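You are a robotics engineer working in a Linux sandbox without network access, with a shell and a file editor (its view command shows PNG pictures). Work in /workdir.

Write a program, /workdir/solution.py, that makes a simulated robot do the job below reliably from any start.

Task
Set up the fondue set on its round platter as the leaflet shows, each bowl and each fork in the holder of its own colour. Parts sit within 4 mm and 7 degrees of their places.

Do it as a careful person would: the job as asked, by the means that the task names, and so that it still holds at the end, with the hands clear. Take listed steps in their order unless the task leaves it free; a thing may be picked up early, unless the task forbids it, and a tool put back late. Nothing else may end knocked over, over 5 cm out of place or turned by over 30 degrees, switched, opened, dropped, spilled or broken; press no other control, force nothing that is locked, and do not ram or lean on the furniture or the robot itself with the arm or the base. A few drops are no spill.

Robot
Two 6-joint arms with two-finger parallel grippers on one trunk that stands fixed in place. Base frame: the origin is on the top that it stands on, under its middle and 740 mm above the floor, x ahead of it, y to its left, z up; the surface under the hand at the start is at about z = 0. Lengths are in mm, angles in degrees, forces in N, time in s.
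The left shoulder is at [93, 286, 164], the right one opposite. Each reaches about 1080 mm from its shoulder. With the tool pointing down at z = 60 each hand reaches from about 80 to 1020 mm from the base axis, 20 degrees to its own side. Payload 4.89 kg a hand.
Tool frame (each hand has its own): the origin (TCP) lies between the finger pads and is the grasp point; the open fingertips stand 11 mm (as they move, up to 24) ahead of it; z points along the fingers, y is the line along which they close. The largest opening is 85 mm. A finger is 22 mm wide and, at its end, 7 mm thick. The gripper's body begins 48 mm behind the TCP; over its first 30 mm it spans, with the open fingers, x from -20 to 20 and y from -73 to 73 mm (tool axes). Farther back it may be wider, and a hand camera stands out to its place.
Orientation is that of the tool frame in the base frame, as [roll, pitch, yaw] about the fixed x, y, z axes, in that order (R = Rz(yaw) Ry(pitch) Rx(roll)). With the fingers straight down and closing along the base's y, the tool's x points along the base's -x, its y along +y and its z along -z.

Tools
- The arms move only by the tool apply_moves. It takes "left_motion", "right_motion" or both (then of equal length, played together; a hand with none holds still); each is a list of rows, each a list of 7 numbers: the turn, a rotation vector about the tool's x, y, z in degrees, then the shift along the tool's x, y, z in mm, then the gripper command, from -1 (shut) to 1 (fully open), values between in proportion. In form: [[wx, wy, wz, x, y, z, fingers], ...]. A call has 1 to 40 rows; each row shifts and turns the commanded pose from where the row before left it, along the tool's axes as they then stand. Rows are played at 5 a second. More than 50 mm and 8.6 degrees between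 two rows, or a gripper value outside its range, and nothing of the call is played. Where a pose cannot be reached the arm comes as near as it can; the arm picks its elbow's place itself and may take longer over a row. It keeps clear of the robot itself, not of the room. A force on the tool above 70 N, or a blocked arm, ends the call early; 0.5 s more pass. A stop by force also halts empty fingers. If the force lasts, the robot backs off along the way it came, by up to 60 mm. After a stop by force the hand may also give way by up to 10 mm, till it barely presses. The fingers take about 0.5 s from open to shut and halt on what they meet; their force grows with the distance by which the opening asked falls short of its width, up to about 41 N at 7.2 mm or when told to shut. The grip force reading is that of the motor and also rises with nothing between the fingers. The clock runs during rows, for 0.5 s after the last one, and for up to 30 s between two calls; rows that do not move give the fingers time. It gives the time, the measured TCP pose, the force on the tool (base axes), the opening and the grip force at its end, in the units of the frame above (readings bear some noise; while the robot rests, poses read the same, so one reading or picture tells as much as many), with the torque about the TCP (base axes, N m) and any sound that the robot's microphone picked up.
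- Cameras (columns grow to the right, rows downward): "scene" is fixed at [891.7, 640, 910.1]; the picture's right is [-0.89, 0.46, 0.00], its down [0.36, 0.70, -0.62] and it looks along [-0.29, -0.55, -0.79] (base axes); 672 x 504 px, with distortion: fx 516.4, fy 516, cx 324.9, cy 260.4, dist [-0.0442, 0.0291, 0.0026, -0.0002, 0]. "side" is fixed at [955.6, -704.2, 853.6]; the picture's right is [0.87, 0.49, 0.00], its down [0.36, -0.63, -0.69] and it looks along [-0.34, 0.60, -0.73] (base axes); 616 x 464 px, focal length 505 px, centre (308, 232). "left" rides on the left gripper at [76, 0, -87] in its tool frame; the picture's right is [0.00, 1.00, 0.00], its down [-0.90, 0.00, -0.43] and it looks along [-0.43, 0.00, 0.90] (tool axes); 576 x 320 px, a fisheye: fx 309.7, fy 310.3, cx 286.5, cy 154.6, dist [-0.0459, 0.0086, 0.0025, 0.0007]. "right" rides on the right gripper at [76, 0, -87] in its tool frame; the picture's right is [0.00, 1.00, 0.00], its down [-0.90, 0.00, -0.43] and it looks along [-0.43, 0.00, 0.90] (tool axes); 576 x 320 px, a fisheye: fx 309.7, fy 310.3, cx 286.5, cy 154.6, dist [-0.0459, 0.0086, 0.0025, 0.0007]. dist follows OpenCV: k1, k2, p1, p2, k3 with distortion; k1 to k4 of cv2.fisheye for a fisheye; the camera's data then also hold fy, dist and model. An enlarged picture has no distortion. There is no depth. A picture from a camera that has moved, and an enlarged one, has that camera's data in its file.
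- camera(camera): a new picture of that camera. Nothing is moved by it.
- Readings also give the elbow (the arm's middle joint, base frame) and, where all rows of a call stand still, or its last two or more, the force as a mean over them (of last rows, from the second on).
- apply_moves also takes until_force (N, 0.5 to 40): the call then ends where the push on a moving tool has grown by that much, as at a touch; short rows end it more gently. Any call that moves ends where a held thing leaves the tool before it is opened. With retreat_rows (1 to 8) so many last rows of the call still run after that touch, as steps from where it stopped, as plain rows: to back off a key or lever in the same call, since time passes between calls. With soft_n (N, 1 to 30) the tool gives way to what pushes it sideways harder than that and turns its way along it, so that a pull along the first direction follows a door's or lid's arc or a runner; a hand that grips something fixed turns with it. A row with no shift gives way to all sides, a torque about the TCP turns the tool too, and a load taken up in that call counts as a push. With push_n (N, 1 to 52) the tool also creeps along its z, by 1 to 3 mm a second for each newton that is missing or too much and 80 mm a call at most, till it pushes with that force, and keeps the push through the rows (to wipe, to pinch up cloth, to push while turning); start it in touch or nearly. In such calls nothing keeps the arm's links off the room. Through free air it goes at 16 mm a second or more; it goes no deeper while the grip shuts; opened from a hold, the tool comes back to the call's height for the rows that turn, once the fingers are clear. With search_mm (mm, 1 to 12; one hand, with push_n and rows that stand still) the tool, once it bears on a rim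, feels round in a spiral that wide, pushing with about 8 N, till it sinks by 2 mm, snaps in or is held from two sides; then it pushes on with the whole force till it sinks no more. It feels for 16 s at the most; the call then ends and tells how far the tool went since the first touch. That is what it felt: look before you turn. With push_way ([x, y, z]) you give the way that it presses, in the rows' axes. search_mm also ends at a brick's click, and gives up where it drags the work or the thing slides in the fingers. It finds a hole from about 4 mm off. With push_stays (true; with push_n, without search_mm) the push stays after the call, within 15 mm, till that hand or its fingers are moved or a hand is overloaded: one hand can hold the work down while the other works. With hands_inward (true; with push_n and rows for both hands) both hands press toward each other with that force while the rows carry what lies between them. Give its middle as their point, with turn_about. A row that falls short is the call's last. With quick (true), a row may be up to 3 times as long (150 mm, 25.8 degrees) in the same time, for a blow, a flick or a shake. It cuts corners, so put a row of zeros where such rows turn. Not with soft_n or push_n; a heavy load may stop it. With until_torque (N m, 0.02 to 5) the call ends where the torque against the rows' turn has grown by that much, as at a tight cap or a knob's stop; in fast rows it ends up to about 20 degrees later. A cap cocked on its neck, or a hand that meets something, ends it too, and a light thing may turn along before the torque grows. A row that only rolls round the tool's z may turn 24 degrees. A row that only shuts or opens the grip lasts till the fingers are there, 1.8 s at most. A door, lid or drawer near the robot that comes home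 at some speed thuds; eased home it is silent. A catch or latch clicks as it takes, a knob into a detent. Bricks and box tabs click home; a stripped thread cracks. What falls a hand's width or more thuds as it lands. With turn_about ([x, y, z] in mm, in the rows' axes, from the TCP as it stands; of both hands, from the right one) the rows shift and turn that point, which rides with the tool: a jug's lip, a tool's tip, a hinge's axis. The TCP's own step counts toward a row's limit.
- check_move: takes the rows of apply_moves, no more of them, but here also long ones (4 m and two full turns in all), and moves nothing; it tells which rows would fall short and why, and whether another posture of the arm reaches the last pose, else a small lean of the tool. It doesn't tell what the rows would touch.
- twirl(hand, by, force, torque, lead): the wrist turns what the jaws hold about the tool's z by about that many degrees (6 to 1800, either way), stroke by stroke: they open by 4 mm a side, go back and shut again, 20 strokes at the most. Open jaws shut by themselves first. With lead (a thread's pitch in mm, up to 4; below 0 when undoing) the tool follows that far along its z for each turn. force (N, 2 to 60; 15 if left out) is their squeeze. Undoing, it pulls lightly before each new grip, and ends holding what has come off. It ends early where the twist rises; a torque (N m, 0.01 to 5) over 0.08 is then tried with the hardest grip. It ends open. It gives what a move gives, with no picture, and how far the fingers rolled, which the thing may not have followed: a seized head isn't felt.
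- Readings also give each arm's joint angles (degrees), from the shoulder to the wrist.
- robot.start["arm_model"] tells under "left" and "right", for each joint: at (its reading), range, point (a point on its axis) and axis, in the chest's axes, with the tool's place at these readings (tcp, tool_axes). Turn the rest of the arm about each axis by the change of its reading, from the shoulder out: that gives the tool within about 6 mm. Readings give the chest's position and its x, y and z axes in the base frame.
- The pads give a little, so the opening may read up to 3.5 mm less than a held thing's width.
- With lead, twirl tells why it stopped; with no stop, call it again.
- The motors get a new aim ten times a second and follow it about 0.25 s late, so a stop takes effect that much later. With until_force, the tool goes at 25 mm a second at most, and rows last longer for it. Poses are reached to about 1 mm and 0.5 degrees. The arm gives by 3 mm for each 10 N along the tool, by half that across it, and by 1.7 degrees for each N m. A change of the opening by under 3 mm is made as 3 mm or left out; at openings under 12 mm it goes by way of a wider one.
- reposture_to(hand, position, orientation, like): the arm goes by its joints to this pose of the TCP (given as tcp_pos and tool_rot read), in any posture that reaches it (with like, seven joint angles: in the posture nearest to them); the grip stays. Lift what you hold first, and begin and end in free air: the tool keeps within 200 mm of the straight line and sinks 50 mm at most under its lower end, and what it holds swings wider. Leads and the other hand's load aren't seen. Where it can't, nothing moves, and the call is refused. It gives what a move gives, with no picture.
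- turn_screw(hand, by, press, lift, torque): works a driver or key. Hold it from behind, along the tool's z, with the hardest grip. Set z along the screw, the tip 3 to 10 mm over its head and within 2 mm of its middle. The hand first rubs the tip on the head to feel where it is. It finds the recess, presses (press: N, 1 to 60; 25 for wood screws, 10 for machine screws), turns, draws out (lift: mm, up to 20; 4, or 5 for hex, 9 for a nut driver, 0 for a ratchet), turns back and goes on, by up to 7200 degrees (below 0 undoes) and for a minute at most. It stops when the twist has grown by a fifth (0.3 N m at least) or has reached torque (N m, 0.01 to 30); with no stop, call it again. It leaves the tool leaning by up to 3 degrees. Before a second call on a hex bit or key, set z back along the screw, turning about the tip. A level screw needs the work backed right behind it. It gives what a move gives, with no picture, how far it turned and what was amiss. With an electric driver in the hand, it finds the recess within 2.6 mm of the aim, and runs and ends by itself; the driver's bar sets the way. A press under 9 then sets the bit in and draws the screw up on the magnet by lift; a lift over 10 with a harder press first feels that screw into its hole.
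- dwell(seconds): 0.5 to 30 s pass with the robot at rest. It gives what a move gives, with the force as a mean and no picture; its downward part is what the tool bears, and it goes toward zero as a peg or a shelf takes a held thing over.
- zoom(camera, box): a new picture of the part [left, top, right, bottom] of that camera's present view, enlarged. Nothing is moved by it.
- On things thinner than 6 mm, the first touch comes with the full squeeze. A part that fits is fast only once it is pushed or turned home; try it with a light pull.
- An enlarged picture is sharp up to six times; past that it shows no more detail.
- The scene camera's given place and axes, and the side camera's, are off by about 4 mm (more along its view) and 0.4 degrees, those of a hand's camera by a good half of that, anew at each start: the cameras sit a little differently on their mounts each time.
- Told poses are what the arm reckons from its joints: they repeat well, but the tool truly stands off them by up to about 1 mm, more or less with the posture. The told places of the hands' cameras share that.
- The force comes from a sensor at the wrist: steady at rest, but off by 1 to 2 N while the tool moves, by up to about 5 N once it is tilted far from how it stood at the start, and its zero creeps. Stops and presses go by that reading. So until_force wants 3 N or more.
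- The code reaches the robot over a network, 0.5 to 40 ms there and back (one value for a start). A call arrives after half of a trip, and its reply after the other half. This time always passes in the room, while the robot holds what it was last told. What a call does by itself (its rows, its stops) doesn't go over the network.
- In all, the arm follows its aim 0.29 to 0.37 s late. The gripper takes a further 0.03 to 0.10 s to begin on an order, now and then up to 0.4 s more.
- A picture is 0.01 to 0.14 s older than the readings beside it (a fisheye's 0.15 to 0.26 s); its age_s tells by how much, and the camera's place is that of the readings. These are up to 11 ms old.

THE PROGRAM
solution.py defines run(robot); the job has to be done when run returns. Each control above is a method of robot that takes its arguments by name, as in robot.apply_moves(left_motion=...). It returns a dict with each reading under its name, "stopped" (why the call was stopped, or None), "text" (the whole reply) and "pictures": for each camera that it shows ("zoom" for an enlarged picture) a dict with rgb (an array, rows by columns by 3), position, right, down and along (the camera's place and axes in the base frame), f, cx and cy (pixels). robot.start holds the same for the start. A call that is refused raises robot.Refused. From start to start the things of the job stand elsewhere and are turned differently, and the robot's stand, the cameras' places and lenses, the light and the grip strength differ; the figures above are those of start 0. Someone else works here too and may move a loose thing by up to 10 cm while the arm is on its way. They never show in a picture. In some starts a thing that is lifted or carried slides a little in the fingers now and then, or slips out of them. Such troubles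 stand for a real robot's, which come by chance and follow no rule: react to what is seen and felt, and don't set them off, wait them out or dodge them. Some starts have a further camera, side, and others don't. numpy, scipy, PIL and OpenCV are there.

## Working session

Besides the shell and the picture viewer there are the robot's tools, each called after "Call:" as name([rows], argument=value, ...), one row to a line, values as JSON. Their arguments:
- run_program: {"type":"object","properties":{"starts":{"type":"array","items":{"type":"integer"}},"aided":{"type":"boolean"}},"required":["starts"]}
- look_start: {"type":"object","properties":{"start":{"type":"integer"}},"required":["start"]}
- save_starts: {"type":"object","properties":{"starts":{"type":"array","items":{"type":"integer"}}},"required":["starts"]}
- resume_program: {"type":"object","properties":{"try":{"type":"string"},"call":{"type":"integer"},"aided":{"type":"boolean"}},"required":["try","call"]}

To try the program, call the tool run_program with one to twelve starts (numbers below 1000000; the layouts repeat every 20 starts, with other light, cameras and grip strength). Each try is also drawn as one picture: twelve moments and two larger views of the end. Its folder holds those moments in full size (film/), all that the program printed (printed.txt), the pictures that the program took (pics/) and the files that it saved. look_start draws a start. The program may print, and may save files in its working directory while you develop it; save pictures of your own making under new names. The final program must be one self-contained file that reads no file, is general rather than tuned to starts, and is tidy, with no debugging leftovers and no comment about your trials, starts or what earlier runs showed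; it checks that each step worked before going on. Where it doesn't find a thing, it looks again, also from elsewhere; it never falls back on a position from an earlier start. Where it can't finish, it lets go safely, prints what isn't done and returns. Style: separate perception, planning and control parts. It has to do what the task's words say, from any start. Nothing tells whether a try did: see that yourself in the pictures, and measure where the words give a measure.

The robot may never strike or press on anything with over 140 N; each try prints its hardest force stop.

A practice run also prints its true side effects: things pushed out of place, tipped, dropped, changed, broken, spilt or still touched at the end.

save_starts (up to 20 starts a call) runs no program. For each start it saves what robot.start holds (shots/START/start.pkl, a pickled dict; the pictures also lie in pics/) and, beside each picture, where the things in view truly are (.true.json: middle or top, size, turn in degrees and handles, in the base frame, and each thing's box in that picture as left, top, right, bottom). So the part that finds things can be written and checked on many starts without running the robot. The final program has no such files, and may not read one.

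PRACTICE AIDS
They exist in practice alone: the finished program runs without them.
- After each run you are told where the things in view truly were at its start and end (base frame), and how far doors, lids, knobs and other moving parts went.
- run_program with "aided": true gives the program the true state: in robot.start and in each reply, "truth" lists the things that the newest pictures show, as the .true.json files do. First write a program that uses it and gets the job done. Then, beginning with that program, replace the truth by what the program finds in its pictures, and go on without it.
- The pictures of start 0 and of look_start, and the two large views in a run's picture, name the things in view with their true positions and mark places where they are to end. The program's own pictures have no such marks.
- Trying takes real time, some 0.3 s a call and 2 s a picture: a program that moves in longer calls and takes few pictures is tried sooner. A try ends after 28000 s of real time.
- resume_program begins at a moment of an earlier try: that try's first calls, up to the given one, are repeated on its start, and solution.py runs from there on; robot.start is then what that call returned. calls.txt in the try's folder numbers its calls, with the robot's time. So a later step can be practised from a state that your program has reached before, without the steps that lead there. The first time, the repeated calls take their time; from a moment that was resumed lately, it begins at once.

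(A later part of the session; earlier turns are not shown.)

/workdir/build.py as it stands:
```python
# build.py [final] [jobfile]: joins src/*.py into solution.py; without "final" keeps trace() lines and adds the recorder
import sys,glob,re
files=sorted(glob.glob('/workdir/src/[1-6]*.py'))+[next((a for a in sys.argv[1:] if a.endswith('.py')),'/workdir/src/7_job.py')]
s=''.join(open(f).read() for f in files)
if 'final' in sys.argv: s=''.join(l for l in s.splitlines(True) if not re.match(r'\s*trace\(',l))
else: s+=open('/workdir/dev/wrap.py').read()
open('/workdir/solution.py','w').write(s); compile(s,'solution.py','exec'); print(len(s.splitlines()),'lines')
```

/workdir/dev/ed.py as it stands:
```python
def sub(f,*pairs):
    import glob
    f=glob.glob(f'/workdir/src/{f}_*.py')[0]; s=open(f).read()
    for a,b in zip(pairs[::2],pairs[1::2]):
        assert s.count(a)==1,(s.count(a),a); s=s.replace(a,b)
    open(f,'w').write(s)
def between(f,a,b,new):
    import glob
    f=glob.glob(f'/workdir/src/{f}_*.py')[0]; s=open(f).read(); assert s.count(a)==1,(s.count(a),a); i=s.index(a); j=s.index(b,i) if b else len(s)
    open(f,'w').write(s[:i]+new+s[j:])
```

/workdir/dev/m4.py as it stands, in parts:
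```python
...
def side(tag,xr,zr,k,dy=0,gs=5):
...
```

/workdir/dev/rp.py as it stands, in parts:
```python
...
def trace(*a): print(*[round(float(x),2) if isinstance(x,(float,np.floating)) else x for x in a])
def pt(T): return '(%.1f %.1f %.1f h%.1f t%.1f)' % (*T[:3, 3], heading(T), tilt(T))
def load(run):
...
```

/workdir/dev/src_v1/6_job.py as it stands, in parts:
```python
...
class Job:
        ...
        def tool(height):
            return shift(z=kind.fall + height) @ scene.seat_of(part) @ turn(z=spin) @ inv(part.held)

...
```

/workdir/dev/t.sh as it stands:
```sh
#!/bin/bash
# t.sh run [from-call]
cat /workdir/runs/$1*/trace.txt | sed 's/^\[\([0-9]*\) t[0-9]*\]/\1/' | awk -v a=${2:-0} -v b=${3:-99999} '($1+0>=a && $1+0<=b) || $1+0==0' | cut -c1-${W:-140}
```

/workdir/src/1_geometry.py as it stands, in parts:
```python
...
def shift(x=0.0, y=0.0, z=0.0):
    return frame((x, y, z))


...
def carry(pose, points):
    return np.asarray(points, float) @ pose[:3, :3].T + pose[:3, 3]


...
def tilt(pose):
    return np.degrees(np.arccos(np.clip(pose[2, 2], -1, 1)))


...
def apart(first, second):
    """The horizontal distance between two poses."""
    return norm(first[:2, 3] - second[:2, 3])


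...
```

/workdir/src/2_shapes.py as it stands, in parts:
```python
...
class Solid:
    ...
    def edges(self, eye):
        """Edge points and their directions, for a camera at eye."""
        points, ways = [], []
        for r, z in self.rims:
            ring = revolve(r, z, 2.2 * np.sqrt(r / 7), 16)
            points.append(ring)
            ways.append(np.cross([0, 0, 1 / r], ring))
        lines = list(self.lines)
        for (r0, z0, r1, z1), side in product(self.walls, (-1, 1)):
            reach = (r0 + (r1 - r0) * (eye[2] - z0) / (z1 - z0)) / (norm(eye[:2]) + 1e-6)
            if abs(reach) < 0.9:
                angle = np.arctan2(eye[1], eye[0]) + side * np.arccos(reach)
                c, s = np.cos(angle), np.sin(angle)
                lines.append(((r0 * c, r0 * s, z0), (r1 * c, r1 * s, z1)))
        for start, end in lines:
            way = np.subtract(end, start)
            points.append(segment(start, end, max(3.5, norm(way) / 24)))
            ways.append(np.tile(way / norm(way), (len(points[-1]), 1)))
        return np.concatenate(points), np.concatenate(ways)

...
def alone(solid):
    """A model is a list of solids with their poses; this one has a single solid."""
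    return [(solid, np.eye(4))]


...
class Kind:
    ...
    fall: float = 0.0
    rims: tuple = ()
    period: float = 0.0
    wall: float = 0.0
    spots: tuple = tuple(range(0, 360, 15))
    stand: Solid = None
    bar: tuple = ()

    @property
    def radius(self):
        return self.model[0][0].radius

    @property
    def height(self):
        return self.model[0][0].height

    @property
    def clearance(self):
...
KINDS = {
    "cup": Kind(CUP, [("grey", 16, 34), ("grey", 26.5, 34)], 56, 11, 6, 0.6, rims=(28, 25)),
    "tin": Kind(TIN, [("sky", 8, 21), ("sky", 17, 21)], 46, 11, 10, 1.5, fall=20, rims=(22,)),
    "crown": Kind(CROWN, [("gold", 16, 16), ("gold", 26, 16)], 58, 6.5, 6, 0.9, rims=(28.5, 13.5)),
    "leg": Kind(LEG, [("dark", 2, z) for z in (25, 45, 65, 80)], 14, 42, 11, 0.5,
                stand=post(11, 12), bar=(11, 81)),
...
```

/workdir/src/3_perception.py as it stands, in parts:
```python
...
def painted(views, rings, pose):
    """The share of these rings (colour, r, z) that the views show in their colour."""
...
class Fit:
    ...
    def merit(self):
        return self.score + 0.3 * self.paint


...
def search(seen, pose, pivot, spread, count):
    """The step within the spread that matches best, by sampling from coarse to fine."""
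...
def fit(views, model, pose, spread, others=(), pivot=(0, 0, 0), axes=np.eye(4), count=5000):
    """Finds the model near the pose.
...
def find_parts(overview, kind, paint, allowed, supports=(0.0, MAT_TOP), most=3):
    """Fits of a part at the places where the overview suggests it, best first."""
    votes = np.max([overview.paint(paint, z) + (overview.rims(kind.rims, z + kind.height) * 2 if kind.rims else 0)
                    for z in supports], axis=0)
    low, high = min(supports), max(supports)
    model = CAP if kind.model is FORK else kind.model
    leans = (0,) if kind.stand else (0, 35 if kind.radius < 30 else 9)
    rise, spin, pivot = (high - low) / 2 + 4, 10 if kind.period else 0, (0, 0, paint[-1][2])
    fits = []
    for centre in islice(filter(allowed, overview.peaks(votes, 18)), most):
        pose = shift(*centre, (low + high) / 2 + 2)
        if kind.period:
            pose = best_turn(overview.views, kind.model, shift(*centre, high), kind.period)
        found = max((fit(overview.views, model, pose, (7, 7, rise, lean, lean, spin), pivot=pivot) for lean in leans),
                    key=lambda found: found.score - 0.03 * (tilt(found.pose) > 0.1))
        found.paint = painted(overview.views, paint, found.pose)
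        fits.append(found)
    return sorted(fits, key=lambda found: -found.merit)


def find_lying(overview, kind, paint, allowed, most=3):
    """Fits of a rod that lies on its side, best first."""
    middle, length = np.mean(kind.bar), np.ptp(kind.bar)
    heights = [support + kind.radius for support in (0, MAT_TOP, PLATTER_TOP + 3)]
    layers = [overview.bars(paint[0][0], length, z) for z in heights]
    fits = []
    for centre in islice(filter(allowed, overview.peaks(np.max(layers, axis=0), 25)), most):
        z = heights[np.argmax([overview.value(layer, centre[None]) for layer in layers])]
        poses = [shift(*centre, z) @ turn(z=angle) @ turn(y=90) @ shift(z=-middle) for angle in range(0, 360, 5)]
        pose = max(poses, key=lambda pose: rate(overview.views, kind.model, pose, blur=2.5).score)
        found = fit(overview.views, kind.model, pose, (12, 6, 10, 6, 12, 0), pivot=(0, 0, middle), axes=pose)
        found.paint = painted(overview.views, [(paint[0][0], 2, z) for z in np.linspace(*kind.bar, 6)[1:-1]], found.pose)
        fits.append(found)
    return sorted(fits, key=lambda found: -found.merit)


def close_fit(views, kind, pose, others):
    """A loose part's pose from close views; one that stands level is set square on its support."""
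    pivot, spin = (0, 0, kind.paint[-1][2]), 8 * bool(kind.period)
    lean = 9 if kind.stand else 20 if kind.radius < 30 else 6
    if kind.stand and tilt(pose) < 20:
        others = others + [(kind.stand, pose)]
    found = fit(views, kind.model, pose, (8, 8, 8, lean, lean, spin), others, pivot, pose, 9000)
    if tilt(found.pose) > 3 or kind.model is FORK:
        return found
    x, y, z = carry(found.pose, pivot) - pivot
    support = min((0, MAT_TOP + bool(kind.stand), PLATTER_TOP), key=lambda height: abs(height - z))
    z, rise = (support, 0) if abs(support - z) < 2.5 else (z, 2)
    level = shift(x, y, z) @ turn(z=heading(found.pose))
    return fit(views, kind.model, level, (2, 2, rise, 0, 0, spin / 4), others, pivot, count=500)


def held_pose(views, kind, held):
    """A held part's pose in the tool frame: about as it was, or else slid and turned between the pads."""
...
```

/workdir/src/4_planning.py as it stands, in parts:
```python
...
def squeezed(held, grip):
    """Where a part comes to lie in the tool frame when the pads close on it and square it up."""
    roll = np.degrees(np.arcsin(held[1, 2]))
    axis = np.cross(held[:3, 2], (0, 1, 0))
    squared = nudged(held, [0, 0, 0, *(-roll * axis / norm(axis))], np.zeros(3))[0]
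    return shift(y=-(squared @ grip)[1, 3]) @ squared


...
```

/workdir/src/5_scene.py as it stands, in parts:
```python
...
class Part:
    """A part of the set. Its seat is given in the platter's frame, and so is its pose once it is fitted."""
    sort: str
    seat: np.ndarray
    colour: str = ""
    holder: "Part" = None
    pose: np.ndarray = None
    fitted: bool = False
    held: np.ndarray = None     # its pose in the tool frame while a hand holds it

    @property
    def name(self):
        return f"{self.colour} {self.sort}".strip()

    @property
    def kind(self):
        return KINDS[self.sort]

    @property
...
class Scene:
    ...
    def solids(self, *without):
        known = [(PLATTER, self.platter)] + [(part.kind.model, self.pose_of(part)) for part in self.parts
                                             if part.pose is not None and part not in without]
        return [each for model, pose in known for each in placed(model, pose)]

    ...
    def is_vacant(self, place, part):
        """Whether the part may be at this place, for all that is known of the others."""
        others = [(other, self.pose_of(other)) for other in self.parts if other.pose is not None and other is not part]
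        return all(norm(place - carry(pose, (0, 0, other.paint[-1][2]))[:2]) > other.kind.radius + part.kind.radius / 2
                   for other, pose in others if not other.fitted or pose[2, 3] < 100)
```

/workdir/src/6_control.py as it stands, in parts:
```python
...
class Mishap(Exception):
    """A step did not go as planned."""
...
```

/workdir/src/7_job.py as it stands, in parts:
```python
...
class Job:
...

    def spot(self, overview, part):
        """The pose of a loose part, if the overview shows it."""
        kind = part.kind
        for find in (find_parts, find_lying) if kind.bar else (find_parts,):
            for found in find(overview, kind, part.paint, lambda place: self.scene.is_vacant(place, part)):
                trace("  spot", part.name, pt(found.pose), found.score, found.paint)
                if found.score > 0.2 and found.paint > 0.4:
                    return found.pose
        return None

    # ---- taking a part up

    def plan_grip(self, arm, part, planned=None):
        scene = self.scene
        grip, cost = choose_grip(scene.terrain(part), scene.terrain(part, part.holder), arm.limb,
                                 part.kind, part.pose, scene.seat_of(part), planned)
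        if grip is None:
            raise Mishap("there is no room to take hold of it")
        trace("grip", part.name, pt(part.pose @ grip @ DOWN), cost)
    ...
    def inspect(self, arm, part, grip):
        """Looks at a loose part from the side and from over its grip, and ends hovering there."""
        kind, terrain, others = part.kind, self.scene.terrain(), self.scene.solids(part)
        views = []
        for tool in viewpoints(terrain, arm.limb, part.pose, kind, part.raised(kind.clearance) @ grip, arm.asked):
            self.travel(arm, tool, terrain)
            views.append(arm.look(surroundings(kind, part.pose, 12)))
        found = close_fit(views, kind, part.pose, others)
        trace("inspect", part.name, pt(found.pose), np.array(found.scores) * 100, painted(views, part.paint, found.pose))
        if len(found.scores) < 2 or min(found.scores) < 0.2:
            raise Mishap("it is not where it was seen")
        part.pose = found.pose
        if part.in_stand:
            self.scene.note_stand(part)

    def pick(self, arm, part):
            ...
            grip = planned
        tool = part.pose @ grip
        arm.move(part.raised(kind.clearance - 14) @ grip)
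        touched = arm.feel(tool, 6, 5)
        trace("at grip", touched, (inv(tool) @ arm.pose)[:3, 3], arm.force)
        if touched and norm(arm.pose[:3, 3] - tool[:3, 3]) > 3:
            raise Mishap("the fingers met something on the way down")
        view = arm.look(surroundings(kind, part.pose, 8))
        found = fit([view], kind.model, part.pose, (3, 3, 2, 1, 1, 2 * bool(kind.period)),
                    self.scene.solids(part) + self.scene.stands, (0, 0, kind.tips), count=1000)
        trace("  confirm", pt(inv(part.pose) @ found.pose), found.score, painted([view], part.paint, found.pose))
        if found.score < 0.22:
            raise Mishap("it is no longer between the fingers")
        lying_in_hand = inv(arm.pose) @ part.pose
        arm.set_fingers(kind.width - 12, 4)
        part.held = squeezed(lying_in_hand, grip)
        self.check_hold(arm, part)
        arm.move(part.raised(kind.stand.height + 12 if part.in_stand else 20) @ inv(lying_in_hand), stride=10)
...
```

```bash
cd /workdir && python3 - <<'E'
exec(open('/workdir/dev/ed.py').read())
sub(2,'''        points, ways = [], []
        for r, z in self.rims:''','''        points, ways = [np.zeros((0, 3))], [np.zeros((0, 3))]
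        for r, z in self.rims:''',
'''    @property
    def clearance(self):''','''    def shown(self, pose):
        """The model of a loose part in this pose: an upright rod's foot is hidden in its stand."""
        return self.model + alone(self.stand) if self.stand and tilt(pose) < 20 else self.model

    @property
    def clearance(self):''')
sub(3,'''    if kind.stand and tilt(pose) < 20:
        others = others + [(kind.stand, pose)]
    found = fit(views, kind.model, pose,''','''    found = fit(views, kind.shown(pose), pose,''',
'return fit(views, kind.model, level,','return fit(views, kind.shown(pose), level,',
'self.score + 0.3 * self.paint','self.score + 0.6 * self.paint',
'''        found.paint = painted(overview.views, paint, found.pose)
        fits.append(found)
    return sorted(fits, key=lambda found: -found.merit)''','''        found.paint = painted(overview.views, paint, found.pose)
        fits.append(found)
    return fits''','''where the overview suggests it, best first."""''','''where the overview suggests it."""''',
'''found.pose)
        fits.append(found)
    return sorted(fits, key=lambda found: -found.merit)''','''found.pose)
        fits.append(found)
    return fits''','lies on its side, best first.','lies on its side.')
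sub(7,'''        found = fit([view], kind.model, part.pose, (3, 3, 2, 1, 1, 2 * bool(kind.period)),
                    self.scene.solids(part) + self.scene.stands, (0, 0, kind.tips), count=1000)''','''        found = fit([view], kind.shown(part.pose), part.pose, (3, 3, 2, 1, 1, 2 * bool(kind.period)),
                    self.scene.solids(part), (0, 0, kind.tips), count=1000)''',
'''            raise Mishap("it is not where it was seen")''','''            part.missed_at.append(part.pose)
            raise Mishap("it is not where it was seen")''')
between(7,'    def spot(self, overview, part):','    # ---- taking a part up','''    def spot(self, overview, part):
        """The pose of a loose part, if the overview shows it; places where it proved not to be count less."""
        def merit(found):
            return found.merit - 0.1 * sum(apart(found.pose, pose) < 10 for pose in part.missed_at)

        def allowed(place):
            return self.scene.is_vacant(place, part)

        fits = find_parts(overview, part.kind, part.paint, allowed)
        if part.kind.bar and max(map(merit, fits), default=0) < 0.9:
            fits += find_lying(overview, part.kind, part.paint, allowed)
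        trace("  spot", part.name, *[x for f in sorted(fits, key=merit)[:-3:-1] for x in (pt(f.pose), f.score, f.paint)])
        fits = [found for found in fits if found.score > 0.2 and found.paint > 0.45]
        return max(fits, key=merit).pose if fits else None

''')
sub(5,'''    held: np.ndarray = None     # its pose in the tool frame while a hand holds it
''','''    held: np.ndarray = None     # its pose in the tool frame while a hand holds it
    missed_at: list = field(default_factory=list)
''')
E
python3 build.py; python3 - <<'E'
exec(open('/workdir/dev/rp.py').read())
K=KINDS['fork']
V=pickle.load(open('/workdir/dev/forkv.pkl','rb'))
for v in V.values(): v._fields={}; v._paints={}
for p in ((561,442,12),(563,445,16),(559,440,6)):
    f=close_fit([V[343],V[345]],K,shift(*p),[]); print(pt(f.pose),f.scores)
h=squeezed(inv(V[348].tool)@f.pose,inv(f.pose)@V[348].tool@shift(y=carry(inv(V[348].tool)@f.pose,(0,0,185))[1]))
t=time.time(); h2=held_pose([V[352],V[353]],K,h); print(pt(V[352].tool@h2),time.time()-t)
E
```

```text
1617 lines
(543.8 442.2 10.5 h0.0 t5.1) [0.5406596660614014, 0.6159443855285645]
(543.4 442.1 11.1 h0.0 t5.2) [0.5237888693809509, 0.6234849095344543]
(543.8 442.2 10.4 h0.0 t5.1) [0.5407165884971619, 0.6163029074668884]
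  held [-0.07  0.34  0.13] [ 0.09  0.25 -0.  ] 0.38 [ 1.11  0.42 -2.5 ] [0.15 0.1  0.  ] 0.38
(585.0 -95.5 100.0 h-41.5 t1.2) 0.5388884544372559
```

Call:
run_program(starts=[0,3,7,9,11,12], aided=true)

```text
start 0: the program ran to its end; ended at 1094 s after 594 calls; force stops 0; side effects: none; picture: runs/021_start0/film.png
truly, at the start (base frame, mm): fondue platter middle [537.0, 6.0, 41.0], turned 89.0 degrees; burner cup middle [423.0, -208.0, 29.0], turned 90.0 degrees; fuel gel tin middle [510.0, -205.0, 23.0], turned 90.0 degrees; burner crown middle [677.0, -428.0, 20.0], turned 150.0 degrees; trivet leg middle [680.0, 292.0, 59.0], turned 90.0 degrees; trivet leg middle [680.0, 338.0, 59.0], turned 90.0 degrees; trivet leg middle [680.0, 384.0, 59.0], turned 90.0 degrees; trivet ring middle [633.0, -255.0, 17.0], turned 90.0 degrees; fondue pan middle [475.0, -365.0, 48.0], turned 135.0 degrees; splash guard middle [465.0, 355.0, 25.0], turned 90.0 degrees; sauce bowl middle [507.0, 214.0, 30.0], turned 90.0 degrees; fondue fork middle [629.0, 442.0, 119.0], turned 90.0 degrees; sauce bowl middle [614.0, 351.0, 30.0], turned -41.0 degrees; fondue fork middle [553.0, 442.0, 119.0], turned 90.0 degrees; sauce bowl middle [680.0, 214.0, 30.0], turned 90.0 degrees; fondue fork middle [705.0, 442.0, 119.0], turned 90.0 degrees
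truly, at the end (base frame, mm): fondue platter middle [537.0, 6.0, 41.0], turned 89.0 degrees; burner cup middle [537.0, 5.0, 39.0], turned 104.0 degrees; fuel gel tin middle [536.0, 5.0, 37.0], turned 107.0 degrees; burner crown middle [537.0, 5.0, 58.0], turned -173.0 degrees; trivet leg middle [469.0, 8.0, 69.0], turned 105.0 degrees; trivet leg middle [569.0, -53.0, 69.0], turned -31.0 degrees; trivet leg middle [572.0, 65.0, 69.0], turned -76.0 degrees; trivet ring middle [535.0, 6.0, 109.0], turned 89.0 degrees; fondue pan middle [537.0, 5.0, 144.0], turned -92.0 degrees; splash guard middle [536.0, 5.0, 186.0], turned 59.0 degrees; sauce bowl middle [419.0, 9.0, 40.0], turned -63.0 degrees; fondue fork middle [629.0, 442.0, 119.0], turned 90.0 degrees; sauce bowl middle [498.0, -104.0, 40.0], turned -120.0 degrees; fondue fork middle [553.0, 442.0, 119.0], turned 90.0 degrees; sauce bowl middle [631.0, -65.0, 40.0], turned 99.0 degrees; fondue fork middle [705.0, 442.0, 119.0], turned 90.0 degrees
red bowl: the left hand fell short by 220 mm (stopped in row 5 (left hand): the held thing left the tool; the commanded pose is now the measured one)
guard: it does not sit in its place
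guard: not found
guard: not found
guard: not found
guard: not found
guard: not found
Not done: guard, yellow fork, red fork, green fork, purple fork, blue fork
calls 594 sim 1093.9 cpu 247

start 3: the program ran to its end; ended at 987 s after 542 calls; force stops 0; side effects: none; picture: runs/021_start3/film.png
truly, at the start (base frame, mm): fondue platter middle [529.0, 0.0, 41.0], turned 91.0 degrees; burner cup middle [429.0, -210.0, 29.0], turned 91.0 degrees; fuel gel tin middle [516.0, -206.0, 23.0], turned 91.0 degrees; burner crown middle [732.0, -412.0, 17.0], turned -89.0 degrees; trivet leg middle [680.0, 292.0, 59.0], turned 90.0 degrees; trivet leg middle [680.0, 338.0, 59.0], turned 90.0 degrees; trivet leg middle [680.0, 384.0, 59.0], turned 90.0 degrees; trivet ring middle [640.0, -253.0, 17.0], turned 91.0 degrees; fondue pan middle [484.0, -366.0, 48.0], turned 136.0 degrees; splash guard middle [465.0, 355.0, 25.0], turned 90.0 degrees; sauce bowl middle [507.0, 214.0, 30.0], turned 90.0 degrees; fondue fork middle [629.0, 442.0, 119.0], turned 90.0 degrees; sauce bowl middle [621.0, 370.0, 30.0], turned -165.0 degrees; fondue fork middle [553.0, 442.0, 119.0], turned 90.0 degrees; sauce bowl middle [680.0, 214.0, 30.0], turned 90.0 degrees; fondue fork middle [705.0, 442.0, 119.0], turned 90.0 degrees
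truly, at the end (base frame, mm): fondue platter middle [529.0, 0.0, 41.0], turned 91.0 degrees; burner cup middle [529.0, -1.0, 39.0], turned 91.0 degrees; fuel gel tin middle [530.0, -1.0, 37.0], turned 109.0 degrees; burner crown middle [530.0, -1.0, 58.0], turned -13.0 degrees; trivet leg middle [461.0, -1.0, 69.0], turned 106.0 degrees; trivet leg middle [563.0, -58.0, 69.0], turned -15.0 degrees; trivet leg middle [562.0, 60.0, 69.0], turned -89.0 degrees; trivet ring middle [526.0, 0.0, 109.0], turned 90.0 degrees; fondue pan middle [531.0, -1.0, 144.0], turned -89.0 degrees; splash guard middle [530.0, -2.0, 186.0], turned 61.0 degrees; sauce bowl middle [410.0, 0.0, 40.0], turned 91.0 degrees; fondue fork middle [629.0, 442.0, 119.0], turned 90.0 degrees; sauce bowl middle [494.0, -112.0, 40.0], turned -138.0 degrees; fondue fork middle [553.0, 442.0, 119.0], turned 90.0 degrees; sauce bowl middle [625.0, -68.0, 40.0], turned 100.0 degrees; fondue fork middle [705.0, 442.0, 119.0], turned 90.0 degrees
guard: it does not sit in its place
guard: not found
guard: not found
guard: not found
guard: not found
guard: not found
Not done: guard, yellow fork, red fork, green fork, purple fork, blue fork
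calls 542 sim 987.3 cpu 228

start 7: the program ran to its end; ended at 957 s after 492 calls; force stops 0; side effects: none; picture: runs/021_start7/film.png
truly, at the start (base frame, mm): fondue platter middle [545.0, 14.0, 41.0], turned 90.0 degrees; burner cup middle [426.0, -214.0, 29.0], turned 91.0 degrees; fuel gel tin middle [512.0, -194.0, 23.0], turned 74.0 degrees; burner crown middle [729.0, -435.0, 18.0], turned -14.0 degrees; trivet leg middle [680.0, 292.0, 59.0], turned 90.0 degrees; trivet leg middle [680.0, 338.0, 59.0], turned 90.0 degrees; trivet leg middle [680.0, 384.0, 59.0], turned 90.0 degrees; trivet ring middle [637.0, -257.0, 17.0], turned 91.0 degrees; fondue pan middle [482.0, -370.0, 48.0], turned 136.0 degrees; splash guard middle [465.0, 355.0, 25.0], turned 90.0 degrees; sauce bowl middle [507.0, 214.0, 30.0], turned 90.0 degrees; fondue fork middle [629.0, 442.0, 119.0], turned 90.0 degrees; sauce bowl middle [588.0, 354.0, 30.0], turned 111.0 degrees; fondue fork middle [553.0, 442.0, 119.0], turned 90.0 degrees; sauce bowl middle [680.0, 214.0, 30.0], turned 90.0 degrees; fondue fork middle [705.0, 442.0, 119.0], turned 90.0 degrees
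truly, at the end (base frame, mm): fondue platter middle [545.0, 14.0, 41.0], turned 90.0 degrees; burner cup middle [544.0, 14.0, 39.0], turned 105.0 degrees; fuel gel tin middle [544.0, 13.0, 37.0], turned 87.0 degrees; burner crown middle [544.0, 14.0, 58.0], turned 61.0 degrees; trivet leg middle [476.0, 14.0, 69.0], turned 106.0 degrees; trivet leg middle [579.0, -44.0, 69.0], turned -15.0 degrees; trivet leg middle [578.0, 74.0, 69.0], turned -75.0 degrees; trivet ring middle [543.0, 14.0, 109.0], turned 90.0 degrees; fondue pan middle [546.0, 12.0, 144.0], turned -91.0 degrees; splash guard middle [545.0, 12.0, 186.0], turned 59.0 degrees; sauce bowl middle [426.0, 14.0, 40.0], turned 90.0 degrees; fondue fork middle [435.0, -53.0, 129.0], turned 39.0 degrees; sauce bowl middle [508.0, -97.0, 40.0], turned 33.0 degrees; fondue fork middle [583.0, -106.0, 130.0], turned 48.0 degrees; sauce bowl middle [640.0, -55.0, 40.0], turned 100.0 degrees; fondue fork middle [661.0, 20.0, 129.0], turned 63.0 degrees
The fondue set is complete.
calls 492 sim 957.0 cpu 161

start 9: the program ran to its end; ended at 931 s after 468 calls; force stops 0; side effects: none; picture: runs/021_start9/film.png
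truly, at the start (base frame, mm): fondue platter middle [544.0, 8.0, 41.0], turned 90.0 degrees; burner cup middle [423.0, -208.0, 29.0], turned 90.0 degrees; fuel gel tin middle [515.0, -189.0, 23.0], turned -179.0 degrees; burner crown middle [656.0, -466.0, 15.0], turned 39.0 degrees; trivet leg middle [680.0, 292.0, 59.0], turned 90.0 degrees; trivet leg middle [680.0, 338.0, 59.0], turned 90.0 degrees; trivet leg middle [680.0, 384.0, 59.0], turned 90.0 degrees; trivet ring middle [633.0, -255.0, 17.0], turned 90.0 degrees; fondue pan middle [475.0, -365.0, 48.0], turned 135.0 degrees; splash guard middle [465.0, 355.0, 25.0], turned 90.0 degrees; sauce bowl middle [507.0, 214.0, 30.0], turned 90.0 degrees; fondue fork middle [629.0, 442.0, 119.0], turned 90.0 degrees; sauce bowl middle [614.0, 387.0, 30.0], turned 16.0 degrees; fondue fork middle [553.0, 442.0, 119.0], turned 90.0 degrees; sauce bowl middle [680.0, 214.0, 30.0], turned 90.0 degrees; fondue fork middle [705.0, 442.0, 119.0], turned 90.0 degrees
truly, at the end (base frame, mm): fondue platter middle [544.0, 8.0, 41.0], turned 90.0 degrees; burner cup middle [543.0, 8.0, 39.0], turned 106.0 degrees; fuel gel tin middle [543.0, 7.0, 37.0], turned 165.0 degrees; burner crown middle [544.0, 8.0, 58.0], turned 159.0 degrees; trivet leg middle [476.0, 8.0, 69.0], turned 105.0 degrees; trivet leg middle [577.0, -51.0, 69.0], turned -15.0 degrees; trivet leg middle [578.0, 67.0, 69.0], turned -75.0 degrees; trivet ring middle [542.0, 8.0, 109.0], turned 89.0 degrees; fondue pan middle [545.0, 6.0, 144.0], turned -91.0 degrees; splash guard middle [544.0, 6.0, 186.0], turned 60.0 degrees; sauce bowl middle [426.0, 9.0, 40.0], turned 90.0 degrees; fondue fork middle [445.0, -70.0, 130.0], turned 37.0 degrees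; sauce bowl middle [508.0, -105.0, 40.0], turned 28.0 degrees; fondue fork middle [574.0, -106.0, 129.0], turned 48.0 degrees; sauce bowl middle [639.0, -62.0, 40.0], turned 99.0 degrees; fondue fork middle [661.0, 13.0, 129.0], turned 58.0 degrees
The fondue set is complete.
calls 468 sim 931.1 cpu 179

start 11: the program ran to its end; ended at 1087 s after 541 calls; force stops 0; side effects: none; picture: runs/021_start11/film.png
truly, at the start (base frame, mm): fondue platter middle [530.0, 5.0, 41.0], turned 90.0 degrees; burner cup middle [423.0, -208.0, 29.0], turned 90.0 degrees; fuel gel tin middle [510.0, -205.0, 23.0], turned 90.0 degrees; burner crown middle [727.0, -457.0, 15.0], turned -89.0 degrees; trivet leg middle [680.0, 292.0, 59.0], turned 90.0 degrees; trivet leg middle [680.0, 338.0, 59.0], turned 90.0 degrees; trivet leg middle [680.0, 384.0, 59.0], turned 90.0 degrees; trivet ring middle [633.0, -255.0, 17.0], turned 90.0 degrees; fondue pan middle [535.0, -448.0, 48.0], turned 82.0 degrees; splash guard middle [465.0, 355.0, 25.0], turned 90.0 degrees; sauce bowl middle [507.0, 214.0, 30.0], turned 90.0 degrees; fondue fork middle [629.0, 442.0, 119.0], turned 90.0 degrees; sauce bowl middle [612.0, 354.0, 30.0], turned 58.0 degrees; fondue fork middle [553.0, 442.0, 119.0], turned 90.0 degrees; sauce bowl middle [680.0, 214.0, 30.0], turned 90.0 degrees; fondue fork middle [705.0, 442.0, 119.0], turned 90.0 degrees
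truly, at the end (base frame, mm): fondue platter middle [530.0, 5.0, 41.0], turned 90.0 degrees; burner cup middle [531.0, 5.0, 39.0], turned 121.0 degrees; fuel gel tin middle [532.0, 5.0, 37.0], turned 109.0 degrees; burner crown middle [531.0, 6.0, 58.0], turned -35.0 degrees; trivet leg middle [462.0, 5.0, 69.0], turned 105.0 degrees; trivet leg middle [564.0, -54.0, 69.0], turned -74.0 degrees; trivet leg middle [564.0, 64.0, 69.0], turned -75.0 degrees; trivet ring middle [528.0, 5.0, 109.0], turned 90.0 degrees; fondue pan middle [535.0, -448.0, 48.0], turned 82.0 degrees; splash guard middle [465.0, 355.0, 25.0], turned 90.0 degrees; sauce bowl middle [507.0, 214.0, 30.0], turned 90.0 degrees; fondue fork middle [628.0, 442.0, 119.0], turned 90.0 degrees; sauce bowl middle [612.0, 354.0, 30.0], turned 58.0 degrees; fondue fork middle [552.0, 442.0, 119.0], turned 90.0 degrees; sauce bowl middle [680.0, 214.0, 30.0], turned 90.0 degrees; fondue fork middle [704.0, 442.0, 119.0], turned 90.0 degrees
crown: it does not go into its holder
red bowl: there is no room to take hold of it
cup: there is no room to take hold of it
cup: there is no room to take hold of it
cup: there is no room to take hold of it
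cup: there is no room to take hold of it
cup: there is no room to take hold of it
Not done: cup, red bowl, yellow bowl, green bowl, blue bowl, purple bowl, pan, guard, yellow fork, red fork, green fork, purple fork, blue fork
calls 541 sim 1086.8 cpu 338

start 12: the program ran to its end; ended at 831 s after 403 calls; force stops 0; side effects: none; picture: runs/021_start12/film.png
truly, at the start (base frame, mm): fondue platter middle [530.0, 5.0, 41.0], turned 90.0 degrees; burner cup middle [421.0, -210.0, 29.0], turned 90.0 degrees; fuel gel tin middle [508.0, -207.0, 23.0], turned 90.0 degrees; burner crown middle [706.0, -450.0, 18.0], turned 31.0 degrees; trivet leg middle [680.0, 292.0, 59.0], turned 90.0 degrees; trivet leg middle [680.0, 338.0, 59.0], turned 90.0 degrees; trivet leg middle [680.0, 384.0, 59.0], turned 90.0 degrees; trivet ring middle [654.0, -233.0, 17.0], turned 91.0 degrees; fondue pan middle [508.0, -448.0, 48.0], turned -157.0 degrees; splash guard middle [465.0, 355.0, 25.0], turned 90.0 degrees; sauce bowl middle [507.0, 214.0, 30.0], turned 90.0 degrees; fondue fork middle [629.0, 442.0, 119.0], turned 90.0 degrees; sauce bowl middle [597.0, 334.0, 30.0], turned 126.0 degrees; fondue fork middle [553.0, 442.0, 119.0], turned 90.0 degrees; sauce bowl middle [680.0, 214.0, 30.0], turned 90.0 degrees; fondue fork middle [705.0, 442.0, 119.0], turned 90.0 degrees
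truly, at the end (base frame, mm): fondue platter middle [532.0, 7.0, 41.0], turned 90.0 degrees; burner cup middle [533.0, 8.0, 39.0], turned 136.0 degrees; fuel gel tin middle [535.0, 8.0, 37.0], turned 102.0 degrees; burner crown middle [534.0, 8.0, 58.0], turned 153.0 degrees; trivet leg middle [461.0, 54.0, 29.0], turned 157.0 degrees; trivet leg middle [586.0, 15.0, 29.0], turned -14.0 degrees; trivet leg middle [643.0, -11.0, 32.0], turned -166.0 degrees; trivet ring middle [654.0, -233.0, 17.0], turned 91.0 degrees; fondue pan middle [508.0, -448.0, 48.0], turned -157.0 degrees; splash guard middle [465.0, 355.0, 25.0], turned 90.0 degrees; sauce bowl middle [507.0, 214.0, 30.0], turned 90.0 degrees; fondue fork middle [629.0, 442.0, 119.0], turned 90.0 degrees; sauce bowl middle [597.0, 334.0, 30.0], turned 126.0 degrees; fondue fork middle [553.0, 442.0, 119.0], turned 90.0 degrees; sauce bowl middle [680.0, 214.0, 30.0], turned 90.0 degrees; fondue fork middle [705.0, 442.0, 119.0], turned 90.0 degrees
leg: it does not sit in its place
leg: there is no room to take hold of it
leg: there is no room to take hold of it
leg: there is no room to take hold of it
leg: there is no room to take hold of it
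leg: there is no room to take hold of it
Not done: leg, leg, trivet, red bowl, yellow bowl, green bowl, blue bowl, purple bowl, pan, guard, yellow fork, red fork, green fork, purple fork, blue fork
calls 403 sim 831.1 cpu 373
```

```bash
cd /workdir; for s in 0 3 7 9 11 12; do echo == $s; W=400 dev/t.sh 021_start$s | python3 -c "
import sys,re
o=[]
for l in sys.stdin:
    w=l.split()
    if len(w)<2: continue
    if w[1]=='inspect': name=w[2] if w[3].startswith('(') else w[2][0]+w[3]
    if w[1]=='seat': o.append([name])
    if w[1]=='gap': o[-1].append('%.1f'%float(re.search(r'\[(.*?)\]',l).group(1).split()[2]))
    if w[1]=='verify': o[-1].append('v'+re.findall(r'\) (\S+)',l)[0]+'/'+re.findall(r'\) (\S+)',l)[1]+'/'+w[-1])
print('; '.join(' '.join(x) for x in o))"; done
```

```text
== 0
cup -0.3 v0.59/0.59/0.89; tin 0.2 v0.74/0.73/0.98; crown 5.2 6.7 6.1 5.2 7.3 6.7 7.0 7.0 6.2 7.1 6.7 6.9 7.1 6.1 6.9 6.7 1.0 v0.71/0.7/0.98; leg 0.2 v0.66/0.66/0.99; leg 0.0 v0.63/0.64/0.99; leg -1.1 v0.64/0.66/0.99; trivet -1.0 v0.35/0.35/0.98; rbowl; rbowl -0.5 v0.66/0.66/0.96; ybowl -0.7 v0.65/0.65/0.75; gbowl 1.2 v0.59/0.59/0.96; bbowl 0.6 v0.63/0.64/0.96; pbowl -0.3 v0.58/0.58/0.96; pan 0.2 v0.61/0.63/0.85; guard -0.8 v0.38/0.52/0.98
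== 3
cup -0.5 v0.65/0.65/0.89; tin -0.5 v0.81/0.82/0.98; crown 6.6 6.5 6.1 6.3 6.1 6.2 6.0 5.5 6.1 5.5 6.0 -0.1 v0.65/0.66/0.94; leg -0.0 v0.67/0.68/0.99; leg 0.0 v0.67/0.67/0.99; leg -0.4 v0.68/0.69/0.99; trivet -0.2 v0.34/0.34/0.98; rbowl 1.0 v0.64/0.64/0.96; ybowl -0.8 v0.63/0.63/0.84; gbowl 1.2 v0.62/0.63/0.96; bbowl 2.0 v0.66/0.66/0.96; pbowl -0.2 v0.62/0.63/0.96; pan -0.3 v0.62/0.62/0.95; guard 4.7 5.2 -0.8 v0.38/0.54/0.98
== 7
cup 2.3 v0.58/0.57/0.98; tin 0.4 v0.71/0.66/0.98; crown 6.9 6.9 7.0 7.0 6.8 6.9 7.1 6.9 6.7 7.1 6.8 1.1 v0.53/0.53/0.98; leg -0.1 v0.68/0.68/0.99; leg 0.2 v0.67/0.68/0.99; leg -0.3 v0.69/0.69/0.99; trivet 0.2 v0.31/0.32/0.98; rbowl 1.6 v0.64/0.64/0.96; ybowl -0.1 v0.74/0.74/0.74; gbowl 1.3 v0.65/0.66/0.96; bbowl 0.1 v0.72/0.72/0.95; pbowl -0.5 v0.66/0.66/0.92; pan 1.4 v0.62/0.61/0.95; guard -0.9 v0.48/0.55/0.98; yfork -3.1 -2.9 v0.55/0.56/0.88; rfork -0.6 v0.6/0.62/0.98; gfork -0.4 v0.58/0.61/0.98; pfork -1.8 v0.56/0.58/0.98; bfork -2.7 v0.62/0.5/0.98
== 9
cup -0.2 v0.59/0.59/0.96; tin 0.1 v0.69/0.71/0.92; crown 6.3 5.7 7.0 0.5 v0.52/0.51/0.98; leg 0.6 v0.6/0.6/0.99; leg 0.5 v0.62/0.62/0.99; leg 0.3 v0.61/0.62/0.99; trivet -0.1 v0.29/0.29/0.98; rbowl 0.6 v0.54/0.54/0.67; ybowl 0.2 v0.58/0.58/0.65; gbowl -0.0 v0.58/0.59/0.96; bbowl 1.6 v0.63/0.64/0.96; pbowl 0.0 v0.6/0.61/0.92; pan 0.8 v0.6/0.62/0.88; guard -0.9 v0.43/0.54/0.98; yfork -1.7 v0.52/0.54/0.98; rfork 0.1 v0.42/0.42/0.98; gfork -0.1 v0.53/0.54/0.98; pfork -0.4 v0.51/0.3/0.98; bfork -2.2 v0.49/0.5/0.98
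== 11
cup 5.0 4.5 3.3 4.6 3.1 4.8 3.8 3.1 0.3 v0.56/0.56/0.98; tin 0.3 v0.77/0.77/0.98; crown 5.0 5.0 4.8 4.9 5.0 4.7 5.0 4.8 5.0 5.2 5.0 4.9 4.6 4.9 5.0 5.1 5.2 5.0 5.3 5.3 5.0 5.2 5.2 5.2 5.2 5.1 5.2 5.2 5.0 5.2 5.0 5.2; crown 5.5 5.1 5.5 5.5 -0.6 v0.57/0.57/0.98; leg -0.3 v0.72/0.73/0.99; leg -0.2 v0.74/0.74/0.99; leg -0.5 v0.73/0.73/0.99; trivet -0.2 v0.33/0.33/0.98
== 12
cup 0.2 v0.5/0.5/0.97; tin -0.2 v0.73/0.73/0.98; crown 5.0 5.1 5.2 4.9 5.1 5.3 5.2 5.0 4.6 4.9 -1.1 v0.5/0.5/0.98; leg -0.8 v0.63/0.64/0.99; leg 0.6 v0.64/0.64/0.99; leg 10.1 8.8 9.4 9.9 0.3 v0.18/0.25/0.16
```

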